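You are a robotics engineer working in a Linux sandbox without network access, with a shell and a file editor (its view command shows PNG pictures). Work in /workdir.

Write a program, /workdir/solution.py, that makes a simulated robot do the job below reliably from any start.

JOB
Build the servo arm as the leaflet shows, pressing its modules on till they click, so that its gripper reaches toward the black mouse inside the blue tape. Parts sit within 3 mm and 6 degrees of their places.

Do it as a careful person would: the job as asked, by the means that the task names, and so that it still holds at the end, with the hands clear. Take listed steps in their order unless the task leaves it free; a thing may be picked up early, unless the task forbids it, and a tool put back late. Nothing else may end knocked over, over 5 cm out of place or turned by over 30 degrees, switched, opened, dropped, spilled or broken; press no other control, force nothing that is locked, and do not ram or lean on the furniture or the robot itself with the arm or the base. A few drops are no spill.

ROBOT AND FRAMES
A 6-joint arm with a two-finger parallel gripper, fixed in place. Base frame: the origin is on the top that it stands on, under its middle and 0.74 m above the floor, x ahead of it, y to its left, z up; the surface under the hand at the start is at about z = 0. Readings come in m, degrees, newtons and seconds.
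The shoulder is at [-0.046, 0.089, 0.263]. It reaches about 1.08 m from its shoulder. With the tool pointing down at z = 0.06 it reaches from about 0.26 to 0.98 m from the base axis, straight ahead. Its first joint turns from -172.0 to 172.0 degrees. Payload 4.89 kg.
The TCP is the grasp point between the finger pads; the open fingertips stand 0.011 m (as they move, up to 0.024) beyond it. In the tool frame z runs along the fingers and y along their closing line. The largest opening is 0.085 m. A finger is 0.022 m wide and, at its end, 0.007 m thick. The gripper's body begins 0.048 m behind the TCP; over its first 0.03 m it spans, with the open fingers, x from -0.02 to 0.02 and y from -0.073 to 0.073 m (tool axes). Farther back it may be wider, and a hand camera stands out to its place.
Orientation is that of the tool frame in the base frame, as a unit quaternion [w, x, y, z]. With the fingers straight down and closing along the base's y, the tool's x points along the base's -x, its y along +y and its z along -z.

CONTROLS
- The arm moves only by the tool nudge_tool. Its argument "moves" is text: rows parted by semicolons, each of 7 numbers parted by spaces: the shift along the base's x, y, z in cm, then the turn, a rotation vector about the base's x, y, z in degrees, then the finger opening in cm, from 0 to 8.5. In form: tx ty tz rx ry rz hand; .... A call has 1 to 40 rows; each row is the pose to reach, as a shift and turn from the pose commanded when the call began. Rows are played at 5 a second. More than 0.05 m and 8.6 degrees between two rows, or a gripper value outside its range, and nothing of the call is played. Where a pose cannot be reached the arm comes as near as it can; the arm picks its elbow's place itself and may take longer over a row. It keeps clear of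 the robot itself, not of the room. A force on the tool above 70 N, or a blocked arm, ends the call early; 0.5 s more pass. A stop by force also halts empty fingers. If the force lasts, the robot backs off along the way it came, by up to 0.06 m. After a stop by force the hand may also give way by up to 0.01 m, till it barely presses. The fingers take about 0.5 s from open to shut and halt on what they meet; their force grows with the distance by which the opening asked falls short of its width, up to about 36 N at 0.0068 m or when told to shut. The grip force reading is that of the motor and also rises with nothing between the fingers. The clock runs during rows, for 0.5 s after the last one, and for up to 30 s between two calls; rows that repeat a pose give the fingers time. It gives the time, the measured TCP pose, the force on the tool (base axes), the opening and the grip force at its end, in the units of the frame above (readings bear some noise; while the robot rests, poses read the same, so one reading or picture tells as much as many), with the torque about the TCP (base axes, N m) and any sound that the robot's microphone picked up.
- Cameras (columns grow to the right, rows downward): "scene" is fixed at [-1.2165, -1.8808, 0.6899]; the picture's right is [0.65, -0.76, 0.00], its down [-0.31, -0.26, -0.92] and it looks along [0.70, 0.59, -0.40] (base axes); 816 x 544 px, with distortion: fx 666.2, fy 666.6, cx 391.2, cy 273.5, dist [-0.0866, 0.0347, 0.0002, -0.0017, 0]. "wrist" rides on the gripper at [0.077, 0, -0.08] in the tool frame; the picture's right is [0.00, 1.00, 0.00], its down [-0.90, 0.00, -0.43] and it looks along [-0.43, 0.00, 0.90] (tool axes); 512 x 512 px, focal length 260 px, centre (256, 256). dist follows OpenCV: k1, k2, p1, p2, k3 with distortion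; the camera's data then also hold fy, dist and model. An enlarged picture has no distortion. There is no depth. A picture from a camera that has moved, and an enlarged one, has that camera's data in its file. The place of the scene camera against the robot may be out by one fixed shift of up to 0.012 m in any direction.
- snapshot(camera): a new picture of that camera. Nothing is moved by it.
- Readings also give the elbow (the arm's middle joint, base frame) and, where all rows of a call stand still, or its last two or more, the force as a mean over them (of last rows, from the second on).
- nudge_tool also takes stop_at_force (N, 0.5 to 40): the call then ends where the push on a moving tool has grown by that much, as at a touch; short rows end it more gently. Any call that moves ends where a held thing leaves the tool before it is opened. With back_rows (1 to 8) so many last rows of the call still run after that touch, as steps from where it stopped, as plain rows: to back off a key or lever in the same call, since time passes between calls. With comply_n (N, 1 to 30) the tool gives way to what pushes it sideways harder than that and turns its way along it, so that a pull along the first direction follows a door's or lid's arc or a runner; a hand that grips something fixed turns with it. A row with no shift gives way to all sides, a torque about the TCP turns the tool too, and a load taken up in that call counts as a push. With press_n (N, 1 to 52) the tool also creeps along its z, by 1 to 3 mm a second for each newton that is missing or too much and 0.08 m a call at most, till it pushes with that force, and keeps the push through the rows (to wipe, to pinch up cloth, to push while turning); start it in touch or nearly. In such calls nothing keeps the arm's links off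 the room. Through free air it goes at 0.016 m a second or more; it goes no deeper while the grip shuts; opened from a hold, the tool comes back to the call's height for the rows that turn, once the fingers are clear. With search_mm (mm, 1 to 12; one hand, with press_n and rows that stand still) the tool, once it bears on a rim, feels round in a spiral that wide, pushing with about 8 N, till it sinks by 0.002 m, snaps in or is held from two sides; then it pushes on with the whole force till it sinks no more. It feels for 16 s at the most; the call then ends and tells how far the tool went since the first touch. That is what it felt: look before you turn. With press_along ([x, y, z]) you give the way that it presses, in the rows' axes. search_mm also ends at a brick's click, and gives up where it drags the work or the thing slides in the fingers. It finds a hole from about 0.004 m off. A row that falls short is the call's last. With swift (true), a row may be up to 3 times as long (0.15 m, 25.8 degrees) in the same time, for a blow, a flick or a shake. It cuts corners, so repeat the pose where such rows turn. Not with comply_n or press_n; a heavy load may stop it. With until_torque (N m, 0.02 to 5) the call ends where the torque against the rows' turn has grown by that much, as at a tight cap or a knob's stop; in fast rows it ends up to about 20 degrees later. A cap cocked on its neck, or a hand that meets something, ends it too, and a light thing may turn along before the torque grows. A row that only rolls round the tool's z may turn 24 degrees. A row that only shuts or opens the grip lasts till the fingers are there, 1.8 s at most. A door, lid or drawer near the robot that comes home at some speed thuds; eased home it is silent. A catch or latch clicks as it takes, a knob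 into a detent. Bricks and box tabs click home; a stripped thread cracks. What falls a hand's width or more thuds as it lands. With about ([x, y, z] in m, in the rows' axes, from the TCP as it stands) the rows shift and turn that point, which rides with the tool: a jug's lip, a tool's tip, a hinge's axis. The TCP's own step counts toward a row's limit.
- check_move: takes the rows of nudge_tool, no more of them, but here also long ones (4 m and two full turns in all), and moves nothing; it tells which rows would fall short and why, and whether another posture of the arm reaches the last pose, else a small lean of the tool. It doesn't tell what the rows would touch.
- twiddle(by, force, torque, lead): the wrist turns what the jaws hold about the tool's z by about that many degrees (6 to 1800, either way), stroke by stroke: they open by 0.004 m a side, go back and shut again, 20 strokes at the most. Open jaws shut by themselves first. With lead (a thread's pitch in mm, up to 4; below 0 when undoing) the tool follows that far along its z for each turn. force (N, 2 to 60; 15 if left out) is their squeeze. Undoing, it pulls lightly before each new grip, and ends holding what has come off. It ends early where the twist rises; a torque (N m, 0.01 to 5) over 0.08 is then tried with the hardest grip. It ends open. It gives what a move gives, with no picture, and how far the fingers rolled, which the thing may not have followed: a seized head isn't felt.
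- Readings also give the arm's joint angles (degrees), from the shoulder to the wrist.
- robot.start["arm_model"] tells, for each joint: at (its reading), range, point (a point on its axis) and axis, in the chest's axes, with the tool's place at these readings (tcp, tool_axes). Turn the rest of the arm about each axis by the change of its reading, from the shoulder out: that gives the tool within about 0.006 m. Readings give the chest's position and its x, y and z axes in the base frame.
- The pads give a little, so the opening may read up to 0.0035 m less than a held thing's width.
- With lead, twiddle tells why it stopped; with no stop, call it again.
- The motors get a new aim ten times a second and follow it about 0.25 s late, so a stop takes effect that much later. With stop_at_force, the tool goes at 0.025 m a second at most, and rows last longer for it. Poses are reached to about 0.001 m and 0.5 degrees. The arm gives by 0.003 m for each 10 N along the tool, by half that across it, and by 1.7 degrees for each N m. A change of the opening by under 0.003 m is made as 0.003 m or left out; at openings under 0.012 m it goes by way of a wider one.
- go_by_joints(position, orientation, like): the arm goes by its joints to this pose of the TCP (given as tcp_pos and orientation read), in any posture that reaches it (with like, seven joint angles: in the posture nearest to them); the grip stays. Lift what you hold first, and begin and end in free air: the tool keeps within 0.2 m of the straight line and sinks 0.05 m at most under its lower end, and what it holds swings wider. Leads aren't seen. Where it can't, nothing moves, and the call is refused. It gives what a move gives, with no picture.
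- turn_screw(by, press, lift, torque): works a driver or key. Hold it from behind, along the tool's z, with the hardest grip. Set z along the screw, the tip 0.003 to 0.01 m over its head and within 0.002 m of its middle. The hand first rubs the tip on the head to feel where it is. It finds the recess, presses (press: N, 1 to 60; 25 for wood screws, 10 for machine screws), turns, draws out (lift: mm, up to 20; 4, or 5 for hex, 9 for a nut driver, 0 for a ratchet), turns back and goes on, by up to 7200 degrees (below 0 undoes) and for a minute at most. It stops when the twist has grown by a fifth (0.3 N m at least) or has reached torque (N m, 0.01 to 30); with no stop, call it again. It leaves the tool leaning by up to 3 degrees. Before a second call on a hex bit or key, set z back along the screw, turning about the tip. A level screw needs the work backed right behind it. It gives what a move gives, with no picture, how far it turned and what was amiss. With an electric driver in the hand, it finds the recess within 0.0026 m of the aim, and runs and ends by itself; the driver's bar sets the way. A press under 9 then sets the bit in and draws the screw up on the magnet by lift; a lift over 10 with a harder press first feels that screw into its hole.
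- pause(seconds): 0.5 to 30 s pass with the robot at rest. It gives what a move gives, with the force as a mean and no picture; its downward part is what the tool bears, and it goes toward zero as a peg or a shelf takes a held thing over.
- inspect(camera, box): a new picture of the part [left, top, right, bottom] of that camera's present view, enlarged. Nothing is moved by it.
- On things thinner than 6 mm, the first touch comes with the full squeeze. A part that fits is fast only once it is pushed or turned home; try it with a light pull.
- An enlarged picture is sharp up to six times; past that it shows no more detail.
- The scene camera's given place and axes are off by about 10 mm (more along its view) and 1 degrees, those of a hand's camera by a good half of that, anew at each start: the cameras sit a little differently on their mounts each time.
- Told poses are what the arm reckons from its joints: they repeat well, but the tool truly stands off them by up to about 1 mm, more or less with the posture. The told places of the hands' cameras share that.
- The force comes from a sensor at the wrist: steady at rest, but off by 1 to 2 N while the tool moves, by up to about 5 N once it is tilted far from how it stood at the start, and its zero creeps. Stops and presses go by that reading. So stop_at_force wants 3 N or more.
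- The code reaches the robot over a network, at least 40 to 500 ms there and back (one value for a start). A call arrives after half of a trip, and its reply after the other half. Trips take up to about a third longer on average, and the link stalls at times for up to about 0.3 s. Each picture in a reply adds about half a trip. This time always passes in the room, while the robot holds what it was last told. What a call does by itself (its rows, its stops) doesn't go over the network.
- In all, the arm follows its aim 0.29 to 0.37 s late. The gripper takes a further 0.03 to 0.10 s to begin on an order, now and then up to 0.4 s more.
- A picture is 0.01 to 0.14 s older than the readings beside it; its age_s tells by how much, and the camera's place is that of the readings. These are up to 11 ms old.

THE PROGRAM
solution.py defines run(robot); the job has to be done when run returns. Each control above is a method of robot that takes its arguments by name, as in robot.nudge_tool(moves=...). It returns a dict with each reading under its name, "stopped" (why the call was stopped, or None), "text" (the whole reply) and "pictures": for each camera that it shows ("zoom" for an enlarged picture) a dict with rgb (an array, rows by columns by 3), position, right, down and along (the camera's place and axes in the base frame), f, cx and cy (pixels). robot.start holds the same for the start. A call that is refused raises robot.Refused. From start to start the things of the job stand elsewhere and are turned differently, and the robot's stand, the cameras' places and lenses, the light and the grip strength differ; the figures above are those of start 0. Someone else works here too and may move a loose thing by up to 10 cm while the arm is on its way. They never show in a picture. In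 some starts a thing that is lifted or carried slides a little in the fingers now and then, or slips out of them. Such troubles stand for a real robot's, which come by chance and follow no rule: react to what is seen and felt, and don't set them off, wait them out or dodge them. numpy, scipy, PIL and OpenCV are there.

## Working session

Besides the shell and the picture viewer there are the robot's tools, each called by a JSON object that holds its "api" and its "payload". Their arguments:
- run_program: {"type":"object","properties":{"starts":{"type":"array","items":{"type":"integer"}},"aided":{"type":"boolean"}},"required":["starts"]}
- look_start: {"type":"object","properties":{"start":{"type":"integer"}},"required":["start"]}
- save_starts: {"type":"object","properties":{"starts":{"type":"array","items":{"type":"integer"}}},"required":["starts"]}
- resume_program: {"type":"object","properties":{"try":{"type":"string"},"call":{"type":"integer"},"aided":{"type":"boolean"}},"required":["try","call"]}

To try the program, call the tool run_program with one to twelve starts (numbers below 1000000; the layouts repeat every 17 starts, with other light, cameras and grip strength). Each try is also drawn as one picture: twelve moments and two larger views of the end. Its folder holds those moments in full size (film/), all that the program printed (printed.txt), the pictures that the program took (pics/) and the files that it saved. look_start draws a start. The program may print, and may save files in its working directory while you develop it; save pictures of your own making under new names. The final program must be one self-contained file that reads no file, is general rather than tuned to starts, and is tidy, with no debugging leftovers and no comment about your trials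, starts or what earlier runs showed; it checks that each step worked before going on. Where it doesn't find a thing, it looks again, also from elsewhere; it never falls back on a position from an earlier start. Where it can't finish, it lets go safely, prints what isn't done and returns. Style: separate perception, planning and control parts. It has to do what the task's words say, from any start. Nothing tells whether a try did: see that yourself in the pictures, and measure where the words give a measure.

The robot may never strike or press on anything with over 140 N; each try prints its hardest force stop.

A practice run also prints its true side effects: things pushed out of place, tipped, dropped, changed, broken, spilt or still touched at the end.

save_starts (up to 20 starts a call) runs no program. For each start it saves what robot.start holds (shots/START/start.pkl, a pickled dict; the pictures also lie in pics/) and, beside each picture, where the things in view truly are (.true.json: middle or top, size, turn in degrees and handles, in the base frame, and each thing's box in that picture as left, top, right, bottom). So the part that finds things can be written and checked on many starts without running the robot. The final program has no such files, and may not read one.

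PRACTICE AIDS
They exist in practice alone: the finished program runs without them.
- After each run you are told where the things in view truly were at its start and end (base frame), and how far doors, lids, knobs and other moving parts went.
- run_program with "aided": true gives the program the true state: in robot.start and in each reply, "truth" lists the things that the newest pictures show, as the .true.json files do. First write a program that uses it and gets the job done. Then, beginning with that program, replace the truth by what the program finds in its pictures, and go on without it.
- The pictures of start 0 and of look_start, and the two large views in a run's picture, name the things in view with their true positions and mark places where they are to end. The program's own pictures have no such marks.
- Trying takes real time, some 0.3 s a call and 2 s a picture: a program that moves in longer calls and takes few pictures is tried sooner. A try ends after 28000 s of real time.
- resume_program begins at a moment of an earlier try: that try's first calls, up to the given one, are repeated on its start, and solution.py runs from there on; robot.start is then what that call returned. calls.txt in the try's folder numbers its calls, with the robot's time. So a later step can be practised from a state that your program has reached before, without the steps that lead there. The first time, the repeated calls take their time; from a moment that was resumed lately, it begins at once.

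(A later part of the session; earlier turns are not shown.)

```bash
            if (number, yaw) in refused or space.scene.bars(tool) or space.near(shape.bounds, goal, 30) < 18:
                continue
            way = [tool @ pose((0, 0, -back)) for back in (0, 30, HOVER)] + [shifted(tool, (0, 0, 30))]
            if space.room_along(way, pick.load.pinch.width + 12, needed=4) >= 4:
                spun = abs(space.kinematics.roll(tool) - space.kinematics.roll(pick.tool))
                options.append((spun / 15 - space.near(shape.bounds, goal, 50), yaw, goal))
        for _, yaw, goal in sorted(options, key=score):
            if accept(goal):
                return pick, goal
            refused.add((number, yaw))
    return None


def easy_to_seat(space, name, place):
    plan = plan_seating(space, name, place)
    return plan is not None and plan[0].room >= 4 and space.room(plan[0].hover, plan[0].opening) >= 15


def plan_remedy(kinematics, scene, name):
    """A transfer that brings a part to where it can be seated from, or at least nearer to standing."""
    part, place = PARTS[name], scene.loose[name]
    now, then = Space(kinematics, scene, name), Space(kinematics, scene.before(name), name)
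    upright, *fallen = rests(part.shape)
    plan = plan_transfer(now, name, place, upright, functools.partial(easy_to_seat, then, name))
    if plan or place[2, 2] > 0.9:
        return plan
    for rest in sorted(fallen, key=lambda rest: -rest[2, 2]):
        if rest[2, 2] > place[2, 2] - 0.2:
            plan = plan_transfer(now, name, place, rest, lambda goal: len(any_picks(now, name, goal, (40, -40))) >= 4)
            if plan:
                return plan
    return None


def plan_push(space, name, place):
    """The tool's pose with its shut fingertips on top of a part, over its socket; None if there is no room."""
    part = PARTS[name]
    above = np.r_[part.mate[:2], part.shape.high[2] + 10]
    top = above - np.array(Z) * part.shape.cast(above, -np.array([Z], float))[0][0]
    own, options = apply(place, surface(part.shape)), []
    for yaw in range(0, 360, 90):
        tool = place @ pose(top, attitude(yaw)) @ pose((0, 0, -tip_reach(0)))
        proud = -box_gaps(hand_boxes(0), apply(inverse(tool), own)).min()
        room = space.room_along([shifted(tool, (0, 0, up)) for up in (0, 30)], 0)
        if room > 2 and proud < 0.6:
            options.append((room - abs(space.kinematics.roll(tool)) / 30, tool))
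    return max(options, key=score)[1] if options else None
''')

c='src/50_control.py'
sub(c,"        self.camera_offsets = []\n","        self.camera_offsets = []\n        self.sounds = []\n")
sub(c,"""        self.reply = reply
        return reply
""","""        self.torque = np.array(reply['ft_torque'])
        return self.listen(reply)

    def listen(self, reply):
        for line in reply.get('text', '').splitlines():
            if line.startswith('heard'):
                self.sounds += re.findall('[a-z]+', line)[1:]
        return reply

    def clicked(self):
        return 'snap' in self.sounds or 'click' in self.sounds
""")
sub('src/10_geometry.py','import itertools\n','import itertools\nimport re\n')
sub(c,"self.robot.snapshot(camera='wrist')['pictures']","self.listen(self.robot.snapshot(camera='wrist'))['pictures']")
sub(c,"self.robot.inspect(camera='wrist', box=[int(v) for v in window])['pictures']","self.listen(self.robot.inspect(camera='wrist', box=[int(v) for v in window]))['pictures']")
E
cat > src/60_job.py <<'E'


class Scout:
    """Moves the hand about, and keeps the scene up to date from what its camera sees."""

    AHEAD = (120, 0, 392, 272)      # the part of the picture that looks along the fingers

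    def __init__(self, robot):
        self.arm = Arm(robot)
        self.kinematics = Kinematics(robot.start)
        self.scene = Scene(table=LEAFLET.high[2])
        self.load = None

    def space(self, without=None):
        return Space(self.kinematics, self.scene, without)

    def go(self, tool, opening=None, then=()):
        """Travels to a pose, if there is a free way to it and the arm can go on to the poses after it."""
        arm = self.arm
        cruise = 0 if self.load else self.scene.table + 175
        for way in itertools.islice(routes(self.space(), arm.aim, tool, max(opening or 0, arm.width), self.load, cruise), 3):
            if arm.can_follow(way + list(then)):
                arm.follow(way, opening)
                return True
        return False

    def face(self, spot, distance, yaw=0, lean=(0, 0)):
        """Brings the camera over a spot; tells whether it could."""
        tools = viewpoints(self.space(), self.arm.lens, spot, distance, yaw, lean)
        return any(self.go(tool, FULL_OPENING) for tool in itertools.islice(tools, 6))

    def look_round(self, spot, distance, radius, wishes):
        """Enlarged views of the table round a spot, one for each wished yaw and lean."""
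        ring = np.add(spot, [radius * heading(angle) for angle in range(0, 360, 30)])
        return [self.arm.view(ring, 1.1) for yaw, lean in wishes if self.face(spot, distance, yaw, lean)]

    def find_board(self):
        """Finds the board, and with it the camera's true place on the hand."""
        arm, kinematics = self.arm, self.kinematics
        start = kinematics.coordinates(arm.aim)
        arm.move(kinematics.tool_at([start[0], max(start[1], 465), max(start[2], 380), *start[3:]]), FULL_OPENING)
        for bearing in (0, 35, -35, 70, -70):
            if not self.go(kinematics.tool_at([bearing, 465, 420, 0, 0, bearing])):
                continue
            view = arm.view()
            arm.lens.table = table_colour([view])
            board = find_board(view, kinematics.shoulder * (1, 1, 0) + 600 * heading(bearing))
            if board is None:
                continue
            wishes = ((0, (0, 0)), (0, (20, 0)), (70, (0, 20)), (130, (10, 0)), (-70, (-10, -20)), (-150, (0, 0)))
            views = [arm.view(apply(board, BOARD.points)) for yaw, lean in wishes if self.face(board[:3, 3], 440, yaw, lean)]
            if len(views) >= 4:
                rough = guess_mount(arm.lens, views, [fit_board(board, view).place for view in views])
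                found = calibrate(arm.lens, views, rough)
                if np.nanmedian(found.support) > 0.6:
                    self.scene.board = pose(found.place[:3, 3], yaw=yaw_of(found.place))
                    return
            arm.lens.mount = TOLD_MOUNT.copy()
        raise Trouble('the base board was not found')

    def sweep(self, columns, rows, distance):
        """A wide and an enlarged view from over each of some points in the board's frame."""
        views = []
        for number, x in enumerate(columns):
            for y in rows[::1 if number % 2 else -1]:
                spot = apply(self.scene.board, (x, y, 0))
                if np.linalg.norm((spot - self.kinematics.shoulder)[:2]) > 170 and self.face(spot, distance, -100 if y > 0 else 100):
                    views += [self.arm.view(), self.arm.view(window=self.AHEAD)]
        return views

    def survey(self):
        """Finds the parts and all else that stands round the board."""
        scene = self.scene
        kinds = {name: (part.shape, part.period) for name, part in PARTS.items()} | {'stand': (STAND, 180)}
        views = self.sweep((-400, -200, 0, 200, 400), (-200, 0, 200), 470)
        self.arm.lens.table = table_colour(views[1::2])
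        leaflets = [(LEAFLET, place) for place in find_leaflets(views, scene.board)]
        found = {}
        for rows in ((), (-100, 100), (-290, 0, 230)):
            views += self.sweep((-500, -300, -100, 100, 300, 440), rows, 430)
            relief = Relief(Grid.about(scene.board, (660, 440), 4.0), views)
            known = [(BOARD, scene.board)] + leaflets + [(kinds[name][0], place) for name, place in found.items()]
            spots = [spot for spot in relief.spots(known) if 170 < np.linalg.norm((spot - self.kinematics.shoulder)[:2]) < 1170]
            found |= recognise({name: kind for name, kind in kinds.items() if name not in found}, spots, views, known)
            if found.keys() >= PARTS.keys():
                break
        scene.table = scene.board[2, 3]
        scene.loose = {name: found[name] for name in PARTS if name in found}
        scene.fixtures = leaflets + [(STAND, place) for name, place in found.items() if name not in PARTS]
        scene.clutter = relief.clutter(scene.things())
        scene.enclose()

    def find_again(self, name):
        """Looks for a part that is not where it was thought to be, first close by and then farther off."""
        part, scene = PARTS[name], self.scene
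        spot = np.r_[foot(part.shape, scene.loose[name])[:2], scene.table]
        yaw = -100 if apply(inverse(scene.board), spot)[1] > 0 else 100
        rounds = [(spot, 150, 340, ((yaw, (0, 0)), (yaw, (20, 0)), (yaw, (0, 20 * np.sign(yaw) * -1)))),
                  (spot, 300, 480, ((yaw, (0, -20)), (yaw, (-10, 0)), (yaw, (10, 20))))]
        rounds += [(apply(scene.board, (x, 0, 0)), 330, 480, ((100, (0, -20)), (-100, (0, 20)), (-100, (20, 0)))) for x in (-280, 280)]
        for middle, reach, distance, wishes in rounds:
            views = self.look_round(middle, distance, reach + 20, wishes)
            merit, place = seek(part, views, middle, reach, scene.around(middle, 1.5 * reach, name), scene.board)
            if merit > LEAST_MERIT + 0.05:
                scene.loose[name] = place
                return
        raise Trouble(f'the {name} was not found')

    def check(self, name):
        """Looks at a loose part from where the hand is; tells whether it is about where it should be."""
        part, place = PARTS[name], self.scene.loose[name]
        view = self.arm.view(apply(place, part.shape.corners), 1.7)
        merit, seen = examine(part, place, [view], self.scene.around(place[:3, 3], 120, name))
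        if merit > LEAST_MERIT:
            self.scene.loose[name] = seen
        return merit > LEAST_MERIT


class Builder(Scout):
    """Takes the parts and builds them in."""

    def __init__(self, robot):
        super().__init__(robot)
        self.in_hand = None         # how the load looked when its hold was last known
        self.unsure = set()         # the parts that have to be looked for

    def holding(self):
        return self.load is not None and self.arm.width > 0.5 * self.load.pinch.width and self.arm.opening == 0

    def take(self, name, planner):
        """Picks a part up as a planner says, and gives the pose planned for it; None if there is no plan."""
        scene = self.scene
        for _ in range(8):
            if name in self.unsure:
                self.find_again(name)
                self.unsure.discard(name)
            plan, expected = planner(), scene.loose[name]
            if plan is None:
                return None
            pick, goal = plan
            if not self.go(pick.hover, pick.opening, [pick.tool]):
                scene.barred.append(pick.tool)
            elif not self.check(name):
                self.unsure.add(name)
            else:
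                shift, angle = difference(expected, scene.loose[name])
                if shift < 3 and angle < 4:
                    self.grip(pick, scene.loose[name] @ inverse(expected) @ pick.tool)
                    return goal
        raise Trouble(f'the {name} could not be approached')

    def grip(self, pick, tool):
        """Goes down on a part, shuts the fingers, and lifts it."""
        arm, load = self.arm, replace(pick.load)
        place = tool @ load.hold
        arm.move(tool @ pose((0, 0, -35)))
        self.unsure.add(load.name)
        if arm.feel(tool, 7):
            self.scene.barred.append(tool)
            raise Trouble(f'the fingers met something at the {load.name}')
        arm.fingers(0, 4)
        if not -4.5 < arm.width - load.pinch.width < 2.5:
            arm.fingers(pick.opening)
            raise Trouble(f'the fingers did not close on the {load.name}')
        load.hold = load.hold.copy()
        load.hold[[0, 2], 3] = (inverse(arm.tool) @ place)[[0, 2], 3]
        self.in_hand = fit_hold(load.shape, load.hold, arm.view(apply(place, load.shape.corners), 1.4),
                                self.scene.around(place[:3, 3], 80, load.name))
        self.load = load
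        del self.scene.loose[load.name]
        self.unsure.discard(load.name)
        arm.move(shifted(arm.aim, (0, 0, 26)))

    def bring(self, place, height):
        """Carries the load to some height over a pose, and gives a view of it there."""
        arm, load = self.arm, self.load
        end = place @ inverse(load.hold)
        if not self.go(shifted(end, (0, 0, height)), then=[end]):
            self.scene.barred.append(end)
            raise Trouble(f'there is no way to carry the {load.name}')
        if not self.holding():
            raise Trouble(f'the {load.name} slipped out')
        view = arm.view(np.r_[apply(arm.tool @ load.hold, load.shape.corners), apply(place, load.shape.corners)], 1.4)
        slide = slide_in_hand(load.shape, self.in_hand, view, self.scene.around(place[:3, 3], 150))
        if slide is None:
            raise Trouble(f'the {load.name} has moved far in the fingers')
        load.hold, self.in_hand.place = slide @ load.hold, slide @ self.in_hand.place
        return view

    def let_go(self):
        """Opens the fingers, draws the hand back, and gives the pose in which the load was left."""
        arm, load = self.arm, self.load
        arm.ease()
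        place = arm.tool @ load.hold
        arm.fingers(min(load.pinch.width + 9, FULL_OPENING))
        self.load, self.scene.loose[load.name] = None, place
        arm.move(arm.aim @ pose((0, 0, -HOVER)))
        return place

    def put_down(self, place):
        """Lays the load on the table."""
        name = self.load.name
        self.bring(place, 26)
        self.arm.feel(shifted(place @ inverse(self.load.hold), (0, 0, -4)), 4, 2.0)
        self.let_go()
        self.scene.loose[name] = place
        if not self.check(name):
            self.unsure.add(name)

    def aim_at(self, name, seat):
        """Brings the load over its seat, and gives the tool's pose that puts it home."""
        scene, load = self.scene, self.load
        view = self.bring(scene.board @ seat, PARTS[name].travel + 35)
        found = fit_structure(scene.structure(), scene.board, [view], [(load.shape, view.tool @ load.hold)])
        if found.support[0] > 0.5 and difference(found.place, scene.board)[0] < 2.5:
            return found.place @ seat @ inverse(load.hold)
        return scene.board @ seat @ inverse(load.hold)

    def insert(self, part, end):
        """Lowers the load till it has slid on to its seat; tells whether it has."""
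        arm = self.arm

        def sunk():
            return arm.tool[2, 3] - end[2, 3] < max(part.travel - 4, 4)

        arm.move(shifted(end, (0, 0, part.travel + 6)), speed=0.5)
        arm.feel(shifted(end, (0, 0, -2 if part.clicks else -4)), 5, 1.5)
        for _ in range(11 * part.keyed_unseen):
            if not sunk():
                arm.play([pose(arm.aim[:3, 3], turn((0, 0, angle)) @ arm.aim[:3, :3]) for angle in (2, 4, 6, 8, 9, 9)], press_n=6)
        if not sunk():
            arm.play([arm.aim] * 5, press_n=10)
        if not sunk() and not part.keyed_unseen:
            arm.play([arm.aim] * 5, press_n=10, search_mm=3)
        return sunk() or arm.clicked()

    def press(self, end, forces):
        """Presses harder and harder till there is a click, or the tool has sunk too far."""
        arm = self.arm
        for force in forces:
            if not arm.clicked() and arm.tool[2, 3] > end[2, 3] - 3.5:
                arm.play([arm.aim] * 5, press_n=force)
        arm.ease()

    def push_home(self, name):
        """Presses on top of a part with the shut fingertips."""
        arm = self.arm
        end = plan_push(self.space(name), name, self.scene.loose[name])
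        if end is not None and self.go(shifted(end, (0, 0, 30)), 0, [end]):
            arm.feel(shifted(end, (0, 0, -2)), 5, 1.5)
            self.press(end, (15, 22, 28, 34))
            arm.move(shifted(end, (0, 0, HOVER)), FULL_OPENING)

    def seat(self, name, seat):
        """Puts the load in its place, presses it home and checks it."""
        arm, scene, part = self.arm, self.scene, PARTS[name]
        for _ in range(3):
            end = self.aim_at(name, seat)
            arm.sounds.clear()
            if self.insert(part, end):
                break
            arm.ease()
            arm.move(shifted(arm.aim, (0, 0, part.travel + 25)), speed=0.5)
        else:
            raise Trouble(f'the {name} does not go on')
        if part.clicks:
            self.press(end, (12, 18, 22, 26))
        self.let_go()
        scene.loose[name] = scene.board @ seat
        if part.clicks and not arm.clicked():
            self.push_home(name)
        seen = self.check(name)
        shift, angle = difference(scene.board @ seat, scene.loose[name])
        if not (arm.clicked() if part.clicks else seen and shift < 2.2 and angle < 4):
            self.unsure |= set() if seen else {name}
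            raise Trouble(f'the {name} is not home')
        del scene.loose[name]
        scene.built[name] = seat

    def remedy(self, name):
        """Moves a part to where it is easier to take; tells whether that could be done."""
        goal = self.take(name, lambda: plan_remedy(self.kinematics, self.scene, name))
        if goal is not None:
            self.put_down(goal)
        return goal is not None

    def look_ahead(self, name):
        """Before a tall part goes on, moves the later parts that it would put out of reach."""
        if PARTS[name].seat[2] + PARTS[name].shape.high[2] > 130:
            for later in [other for other in self.scene.loose if other != name]:
                space = Space(self.kinematics, self.scene.before(later), later)
                if not easy_to_seat(space, later, self.scene.loose[later]) and \
                        easy_to_seat(self.space(later), later, self.scene.loose[later]) or \
                        plan_seating(space, later, self.scene.loose[later]) is None:
                    self.remedy(later)

    def recover(self):
        """Gets the hand empty and clear after some trouble."""
        arm, scene, load = self.arm, self.scene, self.load
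        arm.play([arm.aim] * 2)
        if self.holding():
            arm.ease()
            arm.move(shifted(arm.aim, (0, 0, 20)), speed=0.5)
            self.set_aside()
        elif load is not None:
            place = arm.tool @ load.hold
            scene.loose[load.name] = shifted(place, (0, 0, scene.table - foot(load.shape, place)[2]))
            self.unsure.add(load.name)
            self.load = None
        else:
            arm.move(arm.aim @ pose((0, 0, -40)), speed=0.5)

    def set_aside(self):
        """Lays the load down on a free spot, as it is turned now, by touch alone."""
        arm, load, space = self.arm, self.load, self.space()
        place = arm.tool @ load.hold
        under = foot(load.shape, place)
        for spot in free_spots(space, load.shape, under):
            end = shifted(arm.tool, spot - under)
            if space.room(shifted(end, (0, 0, 4)), load.pinch.width + 12, load) > 6 and self.go(shifted(end, (0, 0, 35)), then=[end]):
                arm.feel(shifted(end, (0, 0, -10)), 4, 2.0)
                self.let_go()
                self.unsure.add(load.name)
                return
        raise Trouble(f'there is no room to lay the {load.name} down')

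    def build_in(self, name):
        """Builds one part in, trying again after trouble."""
        for _ in range(10):
            try:
                if self.load is not None:
                    self.recover()
                self.look_ahead(name)
                seat = self.take(name, lambda: plan_seating(self.space(name), name, self.scene.loose[name]))
                if seat is not None:
                    return self.seat(name, seat)
                if not self.remedy(name):
                    break
            except Trouble as trouble:
                print(f'{trouble}; trying again')
                if self.load is None:
                    self.recover()
        raise Trouble(f'the {name} could not be built in')

    def withdraw(self):
        """Ends with the hand empty and well above everything."""
        if self.load is not None:
            self.recover()
        self.face(self.scene.board[:3, 3], 520)


def run(robot):
    builder = Builder(robot)
    try:
        builder.find_board()
        builder.survey()
        for name in PARTS:
            if name not in builder.scene.loose:
                raise Trouble(f'the {name} was not found')
            builder.build_in(name)
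    except (Trouble, robot.Refused) as trouble:
        print(f'Stopped: {trouble}.')
    builder.withdraw()
    left = [name for name in PARTS if name not in builder.scene.built]
    print('Not built in: ' + ', '.join(left) if left else 'The servo arm is built.')
E
python - <<'E'
def sub(path,a,b):
    s=open(path).read(); assert a in s,(path,a); open(path,'w').write(s.replace(a,b,1))
sub('/workdir/src/40_planning.py','''    def bars(self''','''    def enclose(self):
        """Bounds the free space by the leaflets' backs, and takes what lies between the known things for table."""
        corners = np.concatenate([apply(place, shape.corners) for shape, place in self.things()])
        self.wall = self.board @ pose((0, max(apply(inverse(self.board), corners)[:, 1].max(), 380), 0))
        feet = np.concatenate([apply(place, shape.corners) for shape, place in self.things() if shape is not LEAFLET])
        self.ground = ConvexHull(feet[:, :2]).equations

    def bars(self''')
sub('/workdir/src/35_search.py','''def fit_hold(''','''def fit_structure(structure, board, views, others=(), sigmas=(1, 1, 0.2, 0.02, 0.02, 0.15), reaches=(2, 1.5, 1, 0.8)):
    """Fits the board together with the parts on it, given as (shape, pose on the board)."""
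    whole = Shape(*[Solid(solid.material, apply(place, solid.points)) for shape, place in structure for solid in shape.solids])
    return fit_pose(whole, board, views, sigmas, reaches, others)


def fit_hold(''')
E
cat > dev/hooks.py <<'E'


import pickle as _pickle, sys as _sys, traceback as _tb, time as _time, copy as _copy
np.set_printoptions(suppress=True,precision=2,linewidth=200)
_NAMES={'arm battery':'battery','black mouse':'mouse','servo controller':'controller','red stop button':'stop button','blue elbow servo':'elbow servo','forearm tube':'forearm','small gripper':'gripper','white camera':'camera'}
_LOG=[]; _TR={}; _S={'calls':0,'b':None,'t':0,'stop':None}
def _state(b):
    s=b.scene
    return dict(table=s.table,board=s.board,wall=s.wall,ground=s.ground,loose=dict(s.loose),built=dict(s.built),fix=[('L' if a is LEAFLET else 'S',p) for a,p in s.fixtures],mount=b.arm.lens.mount,colour=b.arm.lens.table,
                load=None if b.load is None else (b.load.name,PARTS[b.load.name].pinches.index(b.load.pinch),b.load.hold),in_hand=None if getattr(b,'in_hand',None) is None else (b.in_hand.place.copy(),b.in_hand.support))
def _say(*a): print(f"[{_S['calls']} {_S['t']:.0f}s]",*a)
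_view=Arm.view
def _v(self,*a,**k):
    v=_view(self,*a,**k); f=_sys._getframe(1)
    _LOG.append(dict(tag=f.f_code.co_name,up=f.f_back.f_code.co_name,name=f.f_locals.get('name') or getattr(f.f_locals.get('load'),'name',None),jpg=cv2.imencode('.jpg',v.rgb,[1,97,cv2.IMWRITE_JPEG_SAMPLING_FACTOR,cv2.IMWRITE_JPEG_SAMPLING_FACTOR_444])[1],f=v.focal,c=v.centre+0.5,tool=v.tool,w=v.opening,call=_S['calls'],state=_state(_S['b']),truth=dict(_TR),fresh=_S.get('fresh')))
    return v
Arm.view=_v
def _wrapf(name,fmt):
    f=globals()[name]
    def g(*a,**k):
        t=_time.process_time(); r=f(*a,**k); m=fmt(a,r)
        if m: _say('  ',name,m,'(%.1fs)'%(_time.process_time()-t))
        return r
    globals()[name]=g
def _pn(part): return [n for n,p in PARTS.items() if p is part or p.shape is part][0]
def _d(a,b): return f'{(b-a)[:3,3]} {turn_of(b[:3,:3]@a[:3,:3].T)}'
_wrapf('examine',lambda a,r:f'{_pn(a[0])} {r[0]:.2f} {_d(a[1],r[1])}')
_wrapf('seek',lambda a,r:f'{_pn(a[0])} {r[0]:.2f} '+('' if r[1] is None else f'{r[1][:3,3]} up {r[1][2,:3]}'))
_wrapf('slide_in_hand',lambda a,r:'None' if r is None else '' if np.allclose(r,np.eye(4)) else f'{apply(r,apply(a[1].place,a[0].middle))-apply(a[1].place,a[0].middle)} {turn_of(r)}')
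_wrapf('fit_structure',lambda a,r:f'{r.support} {_d(a[1],r.place)}')
_wrapf('calibrate',lambda a,r:f'{r.support} {r.place[:3,3]} {turn_of(r.place)} mount {a[0].mount[:3,3]}')
_wrapf('recognise',lambda a,r:f'{len(a[1])} spots, missing {[n for n in a[0] if n not in r]}')
_wrapf('plan_remedy',lambda a,r:f'{a[2]} '+('None' if r is None else f'lean {np.degrees(np.arccos(-r[0].tool[2,2])):.0f} room {r[0].room:.1f} from {a[1].loose[a[2]][:3,3]} to {r[1][:3,3]} up {r[1][2,:3]}'))
def _wrapm(cls,name):
    f=getattr(cls,name)
    def g(self,*a,**k):
        _say(name,*[x for x in a if isinstance(x,str)]); return f(self,*a,**k)
    setattr(cls,name,g)
for _n in ('build_in','find_again','recover','set_aside','push_home','put_down','withdraw'): _wrapm(Builder,_n)
_sv=Builder.survey
def _survey(self):
    _sv(self); _LOG.append(dict(tag='scene',state=_state(self),clutter=self.scene.clutter,truth=dict(_TR),call=_S['calls'],start={k:v for k,v in self.arm.robot.start.items() if k!='pictures'})); _say('surveyed',len(self.scene.clutter))
    if globals().get('SURVEY_ONLY'): raise SystemExit
Builder.survey=_survey
_init=Builder.__init__
def _i(self,robot): _S['b']=self; _init(self,robot)
Builder.__init__=_i
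_play=Arm.play
def _p(self,tools,opening=None,**k):
    r=_play(self,tools,opening,**k); f=_sys._getframe(1)
    while f and 'end' not in f.f_locals: f=f.f_back
    extra=[l for l in r['text'].split('\n') if not any(l.startswith(x) for x in ('mean f','time_s','tcp_pos','orient','ft_','width','grip_f','joint','elbow','chest'))]
    if extra or 'press_n' in k or (k and f): _say('     ',k,'h %.1f'%(self.tool[2,3]-f.f_locals['end'][2,3]) if f else '',(self.tool-f.f_locals['end'])[:2,3] if f else self.tool[:3,3],'F',self.force,'Tz',self.torque[2],'w %.1f'%self.width,[e[:150] for e in extra])
    return r
Arm.play=_p
_run=run
def run(robot):
    def wrap_(name):
        f=getattr(robot,name)
        def g(**k):
            r=f(**k); _S['calls']+=1; _S['t']=r.get('time_s',_S['t'])
            if name in ('snapshot','inspect'):
                _S['fresh']=[]
                for o in r.get('truth',[]) or []:
                    n=_NAMES.get(o['name'],o['name']); b=_S['b']; _S['fresh'].append(n)
                    if n in _TR and np.linalg.norm(np.subtract(o['centre'],_TR[n]['centre']))>0.004 and not (b.load and b.load.name==n): _say('   TRUTH moved',n,_TR[n]['centre'],'->',o['centre'],o['yaw'],o.get('tilt'))
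                    _TR[n]=o
            return r
        setattr(robot,name,g)
    for n in ('nudge_tool','snapshot','inspect','check_move','pause'): wrap_(n)
    try: _run(robot)
    except SystemExit: pass
    except Exception: print(_tb.format_exc())
    finally:
        _say('end cpu',round(_time.process_time())); _pickle.dump(_LOG,open('log.pkl','wb'))
E
cat > mk.sh <<'E'
cd /workdir
case $1 in
 final) cat src/[1-6]*.py > solution.py;;
 survey) (cat src/[1-6]*.py dev/hooks.py; echo "SURVEY_ONLY=True") > solution.py;;
 *) cat src/[1-6]*.py dev/hooks.py > solution.py;;
esac
python -c "import solution"
E
sh mk.sh; python - <<'E'
import sys; sys.path.insert(0,'/workdir')
from solution import *
for n,p in PARTS.items(): print(n,[tuple(np.round(-r[2,:3],2).tolist()) for r in rests(p.shape,p.period)])
E
```

```text
battery [(-0.0, -0.0, -1.0), (0.0, -0.0, 1.0), (0.0, 1.0, -0.0), (-1.0, -0.0, -0.0)]
mouse [(-0.0, -0.0, -1.0), (-0.1, -0.0, 1.0), (-0.04, 0.96, 0.28), (-0.04, -0.96, 0.28)]
stop button [(-0.0, -0.0, -1.0), (0.77, 0.63, 0.0), (0.0, -0.0, 1.0)]
controller [(-0.0, -0.0, -1.0), (-0.13, -0.0, 0.99), (0.0, 1.0, -0.0), (-0.0, -0.83, 0.56), (-0.06, 0.81, 0.58), (-0.0, -1.0, -0.0), (1.0, -0.0, -0.0), (-1.0, -0.0, -0.0)]
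base servo [(-0.0, -0.0, -1.0), (0.0, 1.0, -0.0), (-0.0, -1.0, -0.0), (-0.4, -0.0, 0.92), (0.96, -0.0, -0.27), (-0.96, -0.0, -0.27), (0.84, -0.0, 0.55)]
turntable [(-0.0, -0.0, -1.0), (0.0, -0.0, 1.0), (1.0, -0.1, -0.0), (0.63, -0.77, -0.0), (0.1, 1.0, -0.0), (-0.63, -0.77, -0.0)]
shoulder servo [(-0.0, -0.0, -1.0), (-0.99, -0.0, 0.15), (-0.0, -1.0, -0.0), (0.0, 1.0, -0.0), (0.66, -0.0, -0.75), (0.54, -0.0, 0.84), (1.0, -0.0, -0.0), (0.37, -0.44, 0.82), (0.37, 0.44, 0.82)]
upper arm link [(-0.0, -0.0, -1.0), (1.0, -0.0, -0.0), (-0.0, -1.0, -0.0), (0.0, -0.0, 1.0)]
elbow servo [(-0.0, -0.0, -1.0), (-0.99, -0.0, 0.15), (-0.0, -1.0, -0.0), (0.0, 1.0, -0.0), (0.66, -0.0, -0.75), (0.54, -0.0, 0.84), (1.0, -0.0, -0.0), (0.37, -0.44, 0.82), (0.37, 0.44, 0.82)]
forearm [(-0.0, -0.0, -1.0), (-0.0, -1.0, -0.0), (0.0, 1.0, -0.0), (0.0, 0.87, 0.49), (-0.0, -0.87, 0.49), (0.0, -0.0, 1.0)]
counterweight [(-0.0, -0.0, -1.0), (0.0, -0.0, 1.0), (-0.0, -1.0, -0.0)]
wrist servo [(-0.0, -0.0, -1.0), (-0.0, -1.0, -0.0), (0.0, 1.0, -0.0), (0.84, -0.0, -0.55), (-0.89, -0.0, 0.45), (0.64, -0.64, -0.42), (0.64, 0.64, -0.42), (0.29, -0.0, 0.96)]
gripper [(-0.0, -0.0, -1.0), (-1.0, -0.0, -0.03), (-0.0, -0.98, 0.18), (-0.57, 0.81, 0.15), (-0.57, -0.81, 0.15), (0.0, -0.0, 1.0)]
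camera [(-0.0, -0.0, -1.0), (1.0, -0.0, -0.0), (-0.0, -1.0, -0.0), (0.0, 1.0, -0.0), (0.0, -0.0, 1.0), (-0.87, -0.0, -0.49), (-1.0, -0.0, -0.0), (-0.66, -0.75, -0.0), (-0.66, 0.75, -0.0)]
```

{"api": "run_program", "payload": {"starts": [10], "aided": true}}

```text
start 10: the program ran to its end; ended at 897 s after 503 calls; force stops 0; side effects: none; picture: runs/017_start10/film.png
truly, at the start (base frame, m): arm battery middle [0.293, 0.442, 0.013], turned 94.0 degrees; black mouse middle [0.363, 0.345, 0.016], turned -89.0 degrees; servo controller middle [0.183, 0.346, 0.012], turned 103.0 degrees; red stop button middle [0.453, -0.016, 0.013], turned -76.0 degrees; base servo middle [0.528, 0.09, 0.024], turned -122.0 degrees; turntable middle [0.632, 0.032, 0.012], turned -180.0 degrees; shoulder servo middle [0.664, -0.042, 0.024], turned -32.0 degrees; upper arm link middle [0.895, 0.273, 0.039], turned -144.0 degrees; blue elbow servo middle [0.83, 0.18, 0.024], turned 173.0 degrees; forearm tube middle [0.664, 0.379, 0.013], turned 1.0 degrees; counterweight middle [0.851, 0.338, 0.008], turned -25.0 degrees; wrist servo middle [0.18, 0.213, 0.033], turned -74.0 degrees; small gripper middle [0.361, -0.047, 0.06], turned -2.0 degrees; white camera middle [0.287, 0.364, 0.013], turned 10.0 degrees; wooden gripper stand middle [0.255, 0.165, 0.047], turned 0.0 degrees; arm base board middle [0.555, 0.22, 0.019], turned 0.0 degrees
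truly, at the end (base frame, m): arm battery middle [0.55, 0.172, 0.029], turned 0.0 degrees; black mouse middle [0.47, 0.255, 0.03], turned 0.0 degrees; servo controller middle [0.633, 0.172, 0.029], turned 0.0 degrees; red stop button middle [0.47, 0.172, 0.03], turned 2.0 degrees; base servo middle [0.62, 0.255, 0.04], turned 0.0 degrees; turntable middle [0.63, 0.255, 0.066], turned 180.0 degrees; shoulder servo middle [0.638, 0.255, 0.091], turned 0.0 degrees; upper arm link middle [0.63, 0.255, 0.144], turned 180.0 degrees; blue elbow servo middle [0.637, 0.255, 0.197], turned 0.0 degrees; forearm tube middle [0.591, 0.255, 0.223], turned 0.0 degrees; counterweight middle [0.66, 0.255, 0.234], turned 0.0 degrees; wrist servo middle [0.495, 0.254, 0.215], turned 0.0 degrees; small gripper middle [0.47, 0.255, 0.162], turned 0.0 degrees; white camera middle [0.494, 0.255, 0.251], turned -1.0 degrees; arm base board middle [0.555, 0.22, 0.019], turned 0.0 degrees
6s]       {'press_n': 18} h -0.7 [-1.14  1.01] F [-7.2 -1.1 17.4] Tz -0.06 w 28.1 []
[444 798s]       {'press_n': 22} h -1.9 [-1.24  0.41] F [-8.  -0.7 18.7] Tz -0.06 w 28.1 ['heard: snap']
[453 811s]    TRUTH moved wrist servo [0.496, 0.254, 0.26] -> [0.495, 0.254, 0.215] 0.0 0
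[453 811s]    examine wrist servo 0.77 [-0.33  0.31 -0.1 ] [ 0.   -0.01 -0.04] (0.2s)
[453 811s] build_in gripper
[456 816s]    examine gripper 0.88 [-0.19  0.05  0.01] [-0.01 -0.   -0.03] (0.1s)
[464 830s]    fit_structure [0.86] [ 0.02 -0.15  0.32] [-0.07 -0.03 -0.05] (0.6s)
[466 835s]       {'stop_at_force': 5} h 7.8 [-0.29  0.05] F [ 0.  -0.6  0. ] Tz 0.0 w 22.8 ["stopped in row 8: the force on the tool changed by as much as was asked; the commanded pose now lies on the row's line, as far along as the tool got"]
[467 837s]       {'press_n': 10} h 0.0 [-0.59  0.25] F [-4.3 -0.7  8.9] Tz -0.03 w 22.8 []
[468 839s]       {'press_n': 12} h -0.4 [-0.49  0.45] F [-5.7 -0.7 11.7] Tz -0.06 w 22.8 []
[469 841s]       {'press_n': 18} h -2.1 [-0.99  0.65] F [-7.3 -0.9 16.4] Tz -0.02 w 22.8 ['heard: snap']
[478 854s]    TRUTH moved gripper [0.47, 0.255, 0.206] -> [0.47, 0.255, 0.162] 0.0 0
[478 854s]    examine gripper 0.86 [-0.72  0.69  0.11] [-0.01 -0.01  0.17] (0.2s)
[478 854s] build_in camera
[481 858s]    examine camera 0.86 [-0.57 -0.15 -0.02] [-0.    0.   -0.03] (0.1s)
[489 871s]    fit_structure [0.84] [0.77 0.19 0.07] [-0.03 -0.01 -0.21] (0.9s)
[491 877s]       {'stop_at_force': 5} h 7.0 [-0.31  0.2 ] F [ 0.6 -0.4  0.8] Tz 0.02 w 24.0 ["stopped in row 8: the force on the tool changed by as much as was asked; the commanded pose now lies on the row's line, as far along as the tool got"]
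[492 879s]       {'press_n': 10} h 6.4 [-0.91  0.3 ] F [-4.2 -0.3 10.3] Tz 0.01 w 24.0 []
[493 881s]       {'press_n': 10, 'search_mm': 3} h -0.2 [-2.71  0.5 ] F [ 0.3 -0.4  1.1] Tz -0.02 w 24.0 ['the tool went since the first touch: [-0.0017, 0.0001, -0.0064]', 'stopped in row 5: it sank and bears again, or is held from two sides; the commanded pose is now the measured one']
[494 883s]       {'press_n': 12} h -1.0 [-3.11  0.5 ] F [-3.1  0.  11.1] Tz -0.01 w 24.0 []
[495 885s]       {'press_n': 18} h -2.6 [-3.41  1.  ] F [-5.8 -1.7 17.8] Tz -0.05 w 24.0 ['heard: snap']
[501 893s]    TRUTH moved camera [0.496, 0.255, 0.297] -> [0.494, 0.255, 0.251] -1.0 0
[501 893s]    examine camera 0.58 [4.68 0.48 0.01] [ -0.     0.   179.06] (0.2s)
[501 893s] withdraw
The servo arm is built.
[503 897s] end cpu 124
```

```bash
cd /workdir; sed -e "s/; the commanded pose.*//; s/the force on the tool changed by as much as was asked/touch/" runs/017_start10/printed.txt | cut -c1-210
```

```text
[22 36s]    calibrate [0.94 0.98 0.87 0.93 0.94 0.93] [555.14 219.34   0.68] [-0.11  0.04 -0.2 ] mount [ 74.85  -0.71 -81.91] (0.3s)
[29 51s]    TRUTH moved green terminal block [0.097, 0.305, 0.011] -> [0.043, 0.33, 0.011] 0.0 0
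[30 51s]    TRUTH moved green terminal block [0.043, 0.33, 0.011] -> [0.097, 0.305, 0.011] 0.0 0
[30 51s]    TRUTH moved green terminal block [0.097, 0.305, 0.011] -> [0.043, 0.33, 0.011] 0.0 0
[78 116s]    recognise 117 spots, missing ['counterweight'] (53.6s)
[81 153s]    TRUTH moved green terminal block [0.043, 0.33, 0.011] -> [0.097, 0.305, 0.011] 0.0 0
[81 153s]    TRUTH moved green terminal block [0.097, 0.305, 0.011] -> [0.043, 0.33, 0.011] 0.0 0
[82 153s]    TRUTH moved green terminal block [0.043, 0.33, 0.011] -> [0.097, 0.305, 0.011] 0.0 0
[82 153s]    TRUTH moved green terminal block [0.097, 0.305, 0.011] -> [0.043, 0.33, 0.011] 0.0 0
[122 217s]    recognise 82 spots, missing [] (1.6s)
[122 217s] surveyed 5887
[122 217s] build_in battery
[125 232s]    examine battery 0.93 [-0.23 -0.21 -0.36] [-0.   -0.    0.04] (0.1s)
[133 245s]    fit_structure [1.] [0.12 0.28 0.11] [-0.    0.    0.02] (0.0s)
[135 251s]       {'stop_at_force': 5} h -0.6 [0.09 0.43] F [0.2 0.1 0.1] Tz 0.0 w 49.9 ["stopped in row 14: touch
[138 254s]    TRUTH moved battery [0.55, 0.171, 0.074] -> [0.55, 0.172, 0.029] 0.0 0
[138 254s]    examine battery 0.84 [0.24 0.71 0.12] [ 0.  -0.  -0.1] (0.1s)
[138 254s] build_in mouse
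[141 259s]    TRUTH moved mouse [0.363, 0.345, 0.016] -> [0.31, 0.265, 0.016] -97.0 0
[141 259s]    examine mouse 0.14 [-24.79 -26.31   0.  ] [  0.     0.   174.16] (0.2s)
[141 259s] find_again mouse
[150 268s]    seek mouse 0.92 [309.74 264.6    0.5 ] up [-0.  0.  1.] (4.2s)
[153 277s]    examine mouse 0.91 [0.49 0.19 0.49] [-0.   0.   0.1] (0.2s)
[161 290s]    fit_structure [1.] [-0.32 -0.08  0.56] [-0.    0.01  0.05] (0.1s)
[163 295s]       {'stop_at_force': 5} h 0.1 [ 0.38 -0.08] F [ 0.4 -0.1  0.7] Tz 0.01 w 50.8 ["stopped in row 7: touch
[166 298s]    TRUTH moved mouse [0.47, 0.254, 0.064] -> [0.47, 0.255, 0.03] 0.0 0
[166 298s]    examine mouse 0.87 [-0.11 -0.2   0.41] [-0.   -0.   -0.13] (0.1s)
[166 298s] build_in stop button
[169 304s]    examine stop button 0.96 [-0.31  0.24  0.02] [ 0.   -0.   -2.54] (0.1s)
[177 316s]    fit_structure [1.] [ 0.26 -0.02  0.31] [-0.    0.   -0.02] (0.1s)
[179 320s]       {'stop_at_force': 5} h 10.0 [ 0.18 -0.1 ] F [ 0.8 -0.5 -0.5] Tz 0.0 w 30.0 ["stopped in row 7: touch
[180 323s]       {'press_n': 6} h 9.9 [ 0.48 -0.3 ] F [-1.9 -0.1  6.6] Tz 0.01 w 30.0 []
[181 325s]       {'press_n': 6} h 9.5 [-0.02 -0.1 ] F [-0.4 -0.6  3.8] Tz 0.01 w 30.0 []
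[182 327s]       {'press_n': 6} h 9.2 [0.08 0.  ] F [-1.6 -0.8  5.9] Tz 0.01 w 30.0 []
[183 329s]       {'press_n': 6} h 8.4 [ 0.08 -0.3 ] F [-1.  -0.5  6.1] Tz 0.03 w 30.0 []
[184 331s]       {'press_n': 6} h 3.9 [-0.02 -0.3 ] F [ 0.  -0.7 -0.2] Tz 0.02 w 30.0 []
[185 332s]       {'press_n': 12} h -0.2 [-0.12 -0.3 ] F [-2.5 -1.2 12.3] Tz 0.03 w 30.0 ['heard: snap']
[189 337s]    TRUTH moved stop button [0.47, 0.172, 0.075] -> [0.47, 0.172, 0.03] 2.0 0
[189 337s]    examine stop button 0.83 [0.23 0.06 0.09] [-0.  -0.   0.9] (0.1s)
[189 337s] build_in controller
[192 344s]    examine controller 0.85 [-0.48 -0.17  0.1 ] [-0.    0.   -0.03] (0.3s)
[200 358s]    fit_structure [1.] [-0.09  0.7   0.12] [-0.   -0.   -0.06] (0.1s)
[202 364s]       {'stop_at_force': 5} h 1.5 [0.27 0.19] F [ 0.1 -0.4  0.8] Tz 0.01 w 60.0 ["stopped in row 13: touch
[203 366s]       {'press_n': 12} h 1.2 [0.37 0.09] F [-4.1 -1.2 12.5] Tz 0.04 w 60.0 []
[204 368s]       {'press_n': 18} h 1.0 [0.47 0.19] F [-5.8 -1.6 17.4] Tz 0.02 w 60.0 []
[205 370s]       {'press_n': 22} h 0.2 [ 0.27 -0.01] F [-6.9 -1.8 22.6] Tz 0.03 w 60.0 ['heard: snap']
[209 375s]    TRUTH moved controller [0.633, 0.171, 0.073] -> [0.633, 0.172, 0.029] 0.0 0
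[209 375s]    examine controller 0.72 [-0.08  0.52  0.26] [ 0.    0.   -0.04] (0.3s)
[209 375s] build_in base servo
[212 379s]    examine base servo 0.88 [-0.12  0.45  0.01] [-0.   -0.   -0.24] (0.3s)
[220 393s]    fit_structure [0.78] [-0.16  0.2   0.4 ] [ 0.   -0.01 -0.04] (0.1s)
[222 400s]       {'stop_at_force': 5} h 0.9 [0.38 0.24] F [-0.7 -1.   0.7] Tz 0.02 w 19.9 ["stopped in row 21: touch
[223 402s]       {'press_n': 12} h 0.7 [0.48 0.24] F [-4.3 -1.8 12.5] Tz 0.03 w 19.9 []
[224 404s]       {'press_n': 18} h 0.6 [0.48 0.34] F [-5.8 -2.  17. ] Tz 0.02 w 19.9 []
[225 406s]       {'press_n': 22} h -0.4 [-0.12  0.34] F [-6.7 -2.5 22.7] Tz 0.03 w 19.9 ['heard: snap']
[229 411s]    TRUTH moved base servo [0.62, 0.254, 0.096] -> [0.62, 0.255, 0.04] 0.0 0
[229 411s]    examine base servo 0.75 [-0.34  0.33 -0.03] [-0.   -0.   -0.22] (0.3s)
[229 411s] build_in turntable
[232 417s]    examine turntable 0.96 [-0.39  0.32  0.18] [ 0.   -0.   -0.22] (0.1s)
[240 429s]    fit_structure [0.87] [-0.13  0.41  0.21] [ 0.   -0.01  0.  ] (0.1s)
[242 434s]       {'stop_at_force': 5} h 6.1 [ 0.09 -0.09] F [-0.1 -0.1 -0.1] Tz 0.0 w 55.9 ["stopped in row 9: touch
[243 436s]       {'press_n': 10} h -0.1 [ 0.09 -0.19] F [-4.  -1.1 10.6] Tz -0.02 w 55.9 []
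[244 438s]       {'press_n': 12} h -0.1 [ 0.19 -0.19] F [-4.8 -0.7 13.1] Tz -0.03 w 55.9 []
[245 440s]       {'press_n': 18} h -0.2 [ 0.19 -0.09] F [-6.2 -1.3 17.6] Tz -0.03 w 55.9 []
[246 441s]       {'press_n': 22} h -0.4 [ 0.19 -0.09] F [-7.7 -1.4 22.3] Tz -0.04 w 55.9 []
[247 443s]       {'press_n': 26} h -3.0 [0.29 0.31] F [-6.8  0.5 23.6] Tz -0.08 w 55.9 ['heard: snap']
[251 448s]    TRUTH moved turntable [0.63, 0.254, 0.111] -> [0.63, 0.255, 0.066] 180.0 0
[251 448s]    examine turntable 0.59 [-0.05  0.23  0.  ] [-0.    0.    0.24] (0.1s)
[251 448s] build_in shoulder servo
[254 454s]    examine shoulder servo 0.88 [-0.42  0.27  0.22] [ 0.01  0.01 -0.08] (0.3s)
[262 466s]    fit_structure [0.83] [-0.29  0.32  0.42] [ 0.   -0.01 -0.02] (0.2s)
[264 472s]       {'stop_at_force': 5} h 0.8 [0.48 0.43] F [ 0.4 -0.8  0.8] Tz 0.01 w 42.0 ["stopped in row 13: touch
[265 474s]       {'press_n': 12} h 0.5 [0.68 0.43] F [-2.5 -1.4 10.3] Tz -0.01 w 42.0 []
[266 476s]       {'press_n': 18} h -0.3 [0.38 0.33] F [-4.7 -1.5 16.9] Tz -0.01 w 42.0 ['heard: snap']
[275 488s]    TRUTH moved shoulder servo [0.638, 0.254, 0.136] -> [0.638, 0.255, 0.091] 0.0 0
[275 488s]    examine shoulder servo 0.71 [-0.26  0.22  0.16] [0.   0.01 0.1 ] (0.5s)
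[275 488s] build_in upper arm link
[275 488s]    plan_remedy forearm lean 0 room 9.0 from [664.7  378.41   0.28] to [775.35 278.57   0.68] up [0. 0. 1.] (3.8s)
[278 496s]    examine forearm 0.80 [-0.56 -0.28  0.28] [ 0.    0.01 -0.05] (0.2s)
[283 505s] put_down
[287 514s]       {'stop_at_force': 4}  [775.1 269.7  27.3] F [ 0.4 -0.9  1.2] Tz 0.0 w 11.5 ["stopped in row 16: touch
[290 518s]    TRUTH moved forearm [0.776, 0.279, 0.039] -> [0.775, 0.279, 0.013] -90.0 0
[290 518s]    examine forearm 0.48 [2.68 0.04 0.19] [-0.   -0.    1.96] (0.1s)
[290 518s]    plan_remedy wrist servo lean 20 room 9.0 from [181.21 213.06   0.17] to [335.36 280.12   0.68] up [0. 0. 1.] (1.4s)
[293 526s]    examine wrist servo 0.95 [ 0.23 -0.13 -0.01] [ 0.   -0.   -0.18] (0.1s)
[298 534s] put_down
[302 542s]       {'stop_at_force': 4}  [337.9 285.   50.8] F [ 0.5 -0.4 -0.4] Tz -0.05 w 34.0 ["stopped in row 16: touch
[305 545s]    TRUTH moved wrist servo [0.334, 0.281, 0.059] -> [0.334, 0.281, 0.033] -120.0 0
[305 545s]    examine wrist servo 0.92 [-0.38  0.45 -0.1 ] [-0.    0.   -0.31] (0.2s)
[305 545s]    plan_remedy gripper lean 10 room 9.0 from [360.95 -47.09   0.41] to [454.22 -40.3    0.68] up [0. 0. 1.] (2.9s)
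[308 554s]    examine gripper 0.90 [0.1  0.28 0.08] [ 0.01 -0.    0.08] (0.1s)
[313 563s] put_down
[317 570s]       {'stop_at_force': 4}  [456.7 -40.3 128.4] F [ 0.7 -0.7  1.1] Tz 0.0 w 22.8 ["stopped in row 15: touch
[320 573s]    TRUTH moved gripper [0.455, -0.04, 0.086] -> [0.454, -0.04, 0.06] 0.0 0
[320 573s]    examine gripper 0.90 [0.08 0.03 0.06] [ 0.01 -0.   -0.26] (0.1s)
[323 579s]    examine upper arm link 0.96 [-0.21  0.21 -0.1 ] [-0.01  0.   -0.28] (0.1s)
[331 591s]    fit_structure [0.84] [-0.29  0.25  0.26] [-0.    0.   -0.07] (0.2s)
[333 597s]       {'stop_at_force': 5} h 0.5 [ 0.3  -0.04] F [0.8 0.1 0.5] Tz 0.01 w 31.9 ["stopped in row 14: touch
[334 599s]       {'press_n': 12} h 0.3 [1.1  0.16] F [-1.9 -1.  12.1] Tz 0.03 w 31.9 []
[335 601s]       {'press_n': 18} h -0.8 [1.   0.06] F [-3.4 -0.6 16.5] Tz 0.04 w 31.9 ['heard: snap']
[344 613s]    TRUTH moved upper arm link [0.63, 0.254, 0.189] -> [0.63, 0.255, 0.144] 180.0 0
[344 613s]    examine upper arm link 0.87 [-0.23  0.27 -0.16] [-0.   0.  -0.3] (0.2s)
[344 613s] build_in elbow servo
[347 618s]    examine elbow servo 0.87 [-0.56 -0.24  0.17] [ 0.   -0.   -0.18] (0.2s)
[355 635s]    fit_structure [0.86] [0.07 0.25 0.19] [-0.01 -0.    0.01] (0.6s)
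[357 641s]       {'stop_at_force': 5} h 0.9 [-0.01 -0.29] F [-0.6 -0.3  5.1] Tz 0.02 w 42.0 []
[358 643s]       {'press_n': 12} h 0.7 [ 0.99 -0.09] F [-2.3 -1.1 11.8] Tz 0.01 w 42.0 []
[359 645s]       {'press_n': 18} h -0.2 [0.79 0.11] F [-3.5 -1.4 16.9] Tz -0.01 w 42.0 ['heard: snap']
[368 657s]    TRUTH moved elbow servo [0.638, 0.255, 0.242] -> [0.638, 0.255, 0.197] 0.0 0
[368 657s]    examine elbow servo 0.61 [0.49 0.41 0.  ] [ 0.    0.   -0.15] (0.5s)
[368 657s] build_in forearm
[368 657s] find_again forearm
[377 674s]    seek forearm 0.86 [775.2  278.57   0.28] up [-0.  0.  1.] (6.6s)
[380 684s]    examine forearm 0.81 [ 0.06 -0.12  0.32] [-0.    0.    0.07] (0.2s)
[388 698s]    slide_in_hand [0.01 0.03 0.84] [-0.01  0.78  0.02] (0.1s)
[388 698s]    fit_structure [0.86] [-0.61  0.26  0.07] [-0.02  0.01 -0.04] (0.3s)
[390 705s]       {'stop_at_force': 5} h -0.2 [-0.03  0.15] F [-0.5 -0.5  4. ] Tz 0.02 w 28.1 []
[391 706s]       {'press_n': 12} h -0.5 [0.77 0.25] F [-1.8 -0.7 13.4] Tz 0.03 w 28.1 []
[392 708s]       {'press_n': 18} h -0.7 [0.77 0.15] F [-1.2 -0.6 17.2] Tz 0.02 w 28.1 []
[393 710s]       {'press_n': 22} h -1.0 [0.77 0.45] F [-1.1 -0.8 20.7] Tz 0.03 w 28.1 []
[394 712s]       {'press_n': 26} h -1.8 [0.87 0.35] F [-2.7 -0.8 25.6] Tz 0.02 w 28.1 ['heard: snap']
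[404 726s]    TRUTH moved forearm [0.592, 0.255, 0.269] -> [0.591, 0.255, 0.224] 0.0 0
[404 726s]    examine forearm 0.68 [-0.19  0.62  0.1 ] [ 0.    0.01 -0.27] (0.2s)
[404 726s] build_in counterweight
[407 731s]    examine counterweight 0.63 [ 0.38 -0.14  0.03] [ 0.    0.   -0.22] (0.0s)
[415 743s]    fit_structure [0.96] [-0.17  0.48  0.08] [ 0.   -0.   -0.07] (0.1s)
[417 749s]       {'stop_at_force': 5} h 0.9 [0.61 0.18] F [ 0.  -1.1  0.8] Tz 0.01 w 28.1 ["stopped in row 14: touch
[418 751s]       {'press_n': 12} h 0.5 [1.01 0.18] F [ 1.3 -0.6 12.1] Tz 0.02 w 28.1 []
[419 753s]       {'press_n': 18} h -0.4 [ 1.41 -0.22] F [-1.2 -0.1 16.9] Tz -0.02 w 28.1 ['heard: snap']
[428 766s]    TRUTH moved counterweight [0.66, 0.254, 0.279] -> [0.66, 0.255, 0.234] 0.0 0
[428 766s]    examine counterweight 0.63 [ 0.19  0.33 -0.05] [-0.   0.   0.2] (0.1s)
[428 766s] build_in wrist servo
[431 772s]    examine wrist servo 0.97 [ 0.3   0.03 -0.13] [-0.01  0.01  0.01] (0.2s)
[439 786s]    fit_structure [0.87] [-0.11 -0.13  0.24] [-0.03 -0.   -0.03] (0.4s)
[441 793s]       {'stop_at_force': 5} h 0.4 [-0.34  0.41] F [0.3 0.1 1.1] Tz 0.01 w 28.1 ["stopped in row 14: touch
[442 794s]       {'press_n': 12} h -0.2 [-0.84  0.51] F [-5.7 -0.6 11.1] Tz -0.03 w 28.1 []
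[443 796s]       {'press_n': 18} h -0.7 [-1.14  1.01] F [-7.2 -1.1 17.4] Tz -0.06 w 28.1 []
[444 798s]       {'press_n': 22} h -1.9 [-1.24  0.41] F [-8.  -0.7 18.7] Tz -0.06 w 28.1 ['heard: snap']
[453 811s]    TRUTH moved wrist servo [0.496, 0.254, 0.26] -> [0.495, 0.254, 0.215] 0.0 0
[453 811s]    examine wrist servo 0.77 [-0.33  0.31 -0.1 ] [ 0.   -0.01 -0.04] (0.2s)
[453 811s] build_in gripper
[456 816s]    examine gripper 0.88 [-0.19  0.05  0.01] [-0.01 -0.   -0.03] (0.1s)
[464 830s]    fit_structure [0.86] [ 0.02 -0.15  0.32] [-0.07 -0.03 -0.05] (0.6s)
[466 835s]       {'stop_at_force': 5} h 7.8 [-0.29  0.05] F [ 0.  -0.6  0. ] Tz 0.0 w 22.8 ["stopped in row 8: touch
[467 837s]       {'press_n': 10} h 0.0 [-0.59  0.25] F [-4.3 -0.7  8.9] Tz -0.03 w 22.8 []
[468 839s]       {'press_n': 12} h -0.4 [-0.49  0.45] F [-5.7 -0.7 11.7] Tz -0.06 w 22.8 []
[469 841s]       {'press_n': 18} h -2.1 [-0.99  0.65] F [-7.3 -0.9 16.4] Tz -0.02 w 22.8 ['heard: snap']
[478 854s]    TRUTH moved gripper [0.47, 0.255, 0.206] -> [0.47, 0.255, 0.162] 0.0 0
[478 854s]    examine gripper 0.86 [-0.72  0.69  0.11] [-0.01 -0.01  0.17] (0.2s)
[478 854s] build_in camera
[481 858s]    examine camera 0.86 [-0.57 -0.15 -0.02] [-0.    0.   -0.03] (0.1s)
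[489 871s]    fit_structure [0.84] [0.77 0.19 0.07] [-0.03 -0.01 -0.21] (0.9s)
[491 877s]       {'stop_at_force': 5} h 7.0 [-0.31  0.2 ] F [ 0.6 -0.4  0.8] Tz 0.02 w 24.0 ["stopped in row 8: touch
[492 879s]       {'press_n': 10} h 6.4 [-0.91  0.3 ] F [-4.2 -0.3 10.3] Tz 0.01 w 24.0 []
[493 881s]       {'press_n': 10, 'search_mm': 3} h -0.2 [-2.71  0.5 ] F [ 0.3 -0.4  1.1] Tz -0.02 w 24.0 ['the tool went since the first touch: [-0.0017, 0.0001, -0.0064]', 'stopped in row 5: it sank and bears 
[494 883s]       {'press_n': 12} h -1.0 [-3.11  0.5 ] F [-3.1  0.  11.1] Tz -0.01 w 24.0 []
[495 885s]       {'press_n': 18} h -2.6 [-3.41  1.  ] F [-5.8 -1.7 17.8] Tz -0.05 w 24.0 ['heard: snap']
[501 893s]    TRUTH moved camera [0.496, 0.255, 0.297] -> [0.494, 0.255, 0.251] -1.0 0
[501 893s]    examine camera 0.58 [4.68 0.48 0.01] [ -0.     0.   179.06] (0.2s)
[501 893s] withdraw
The servo arm is built.
[503 897s] end cpu 124
```

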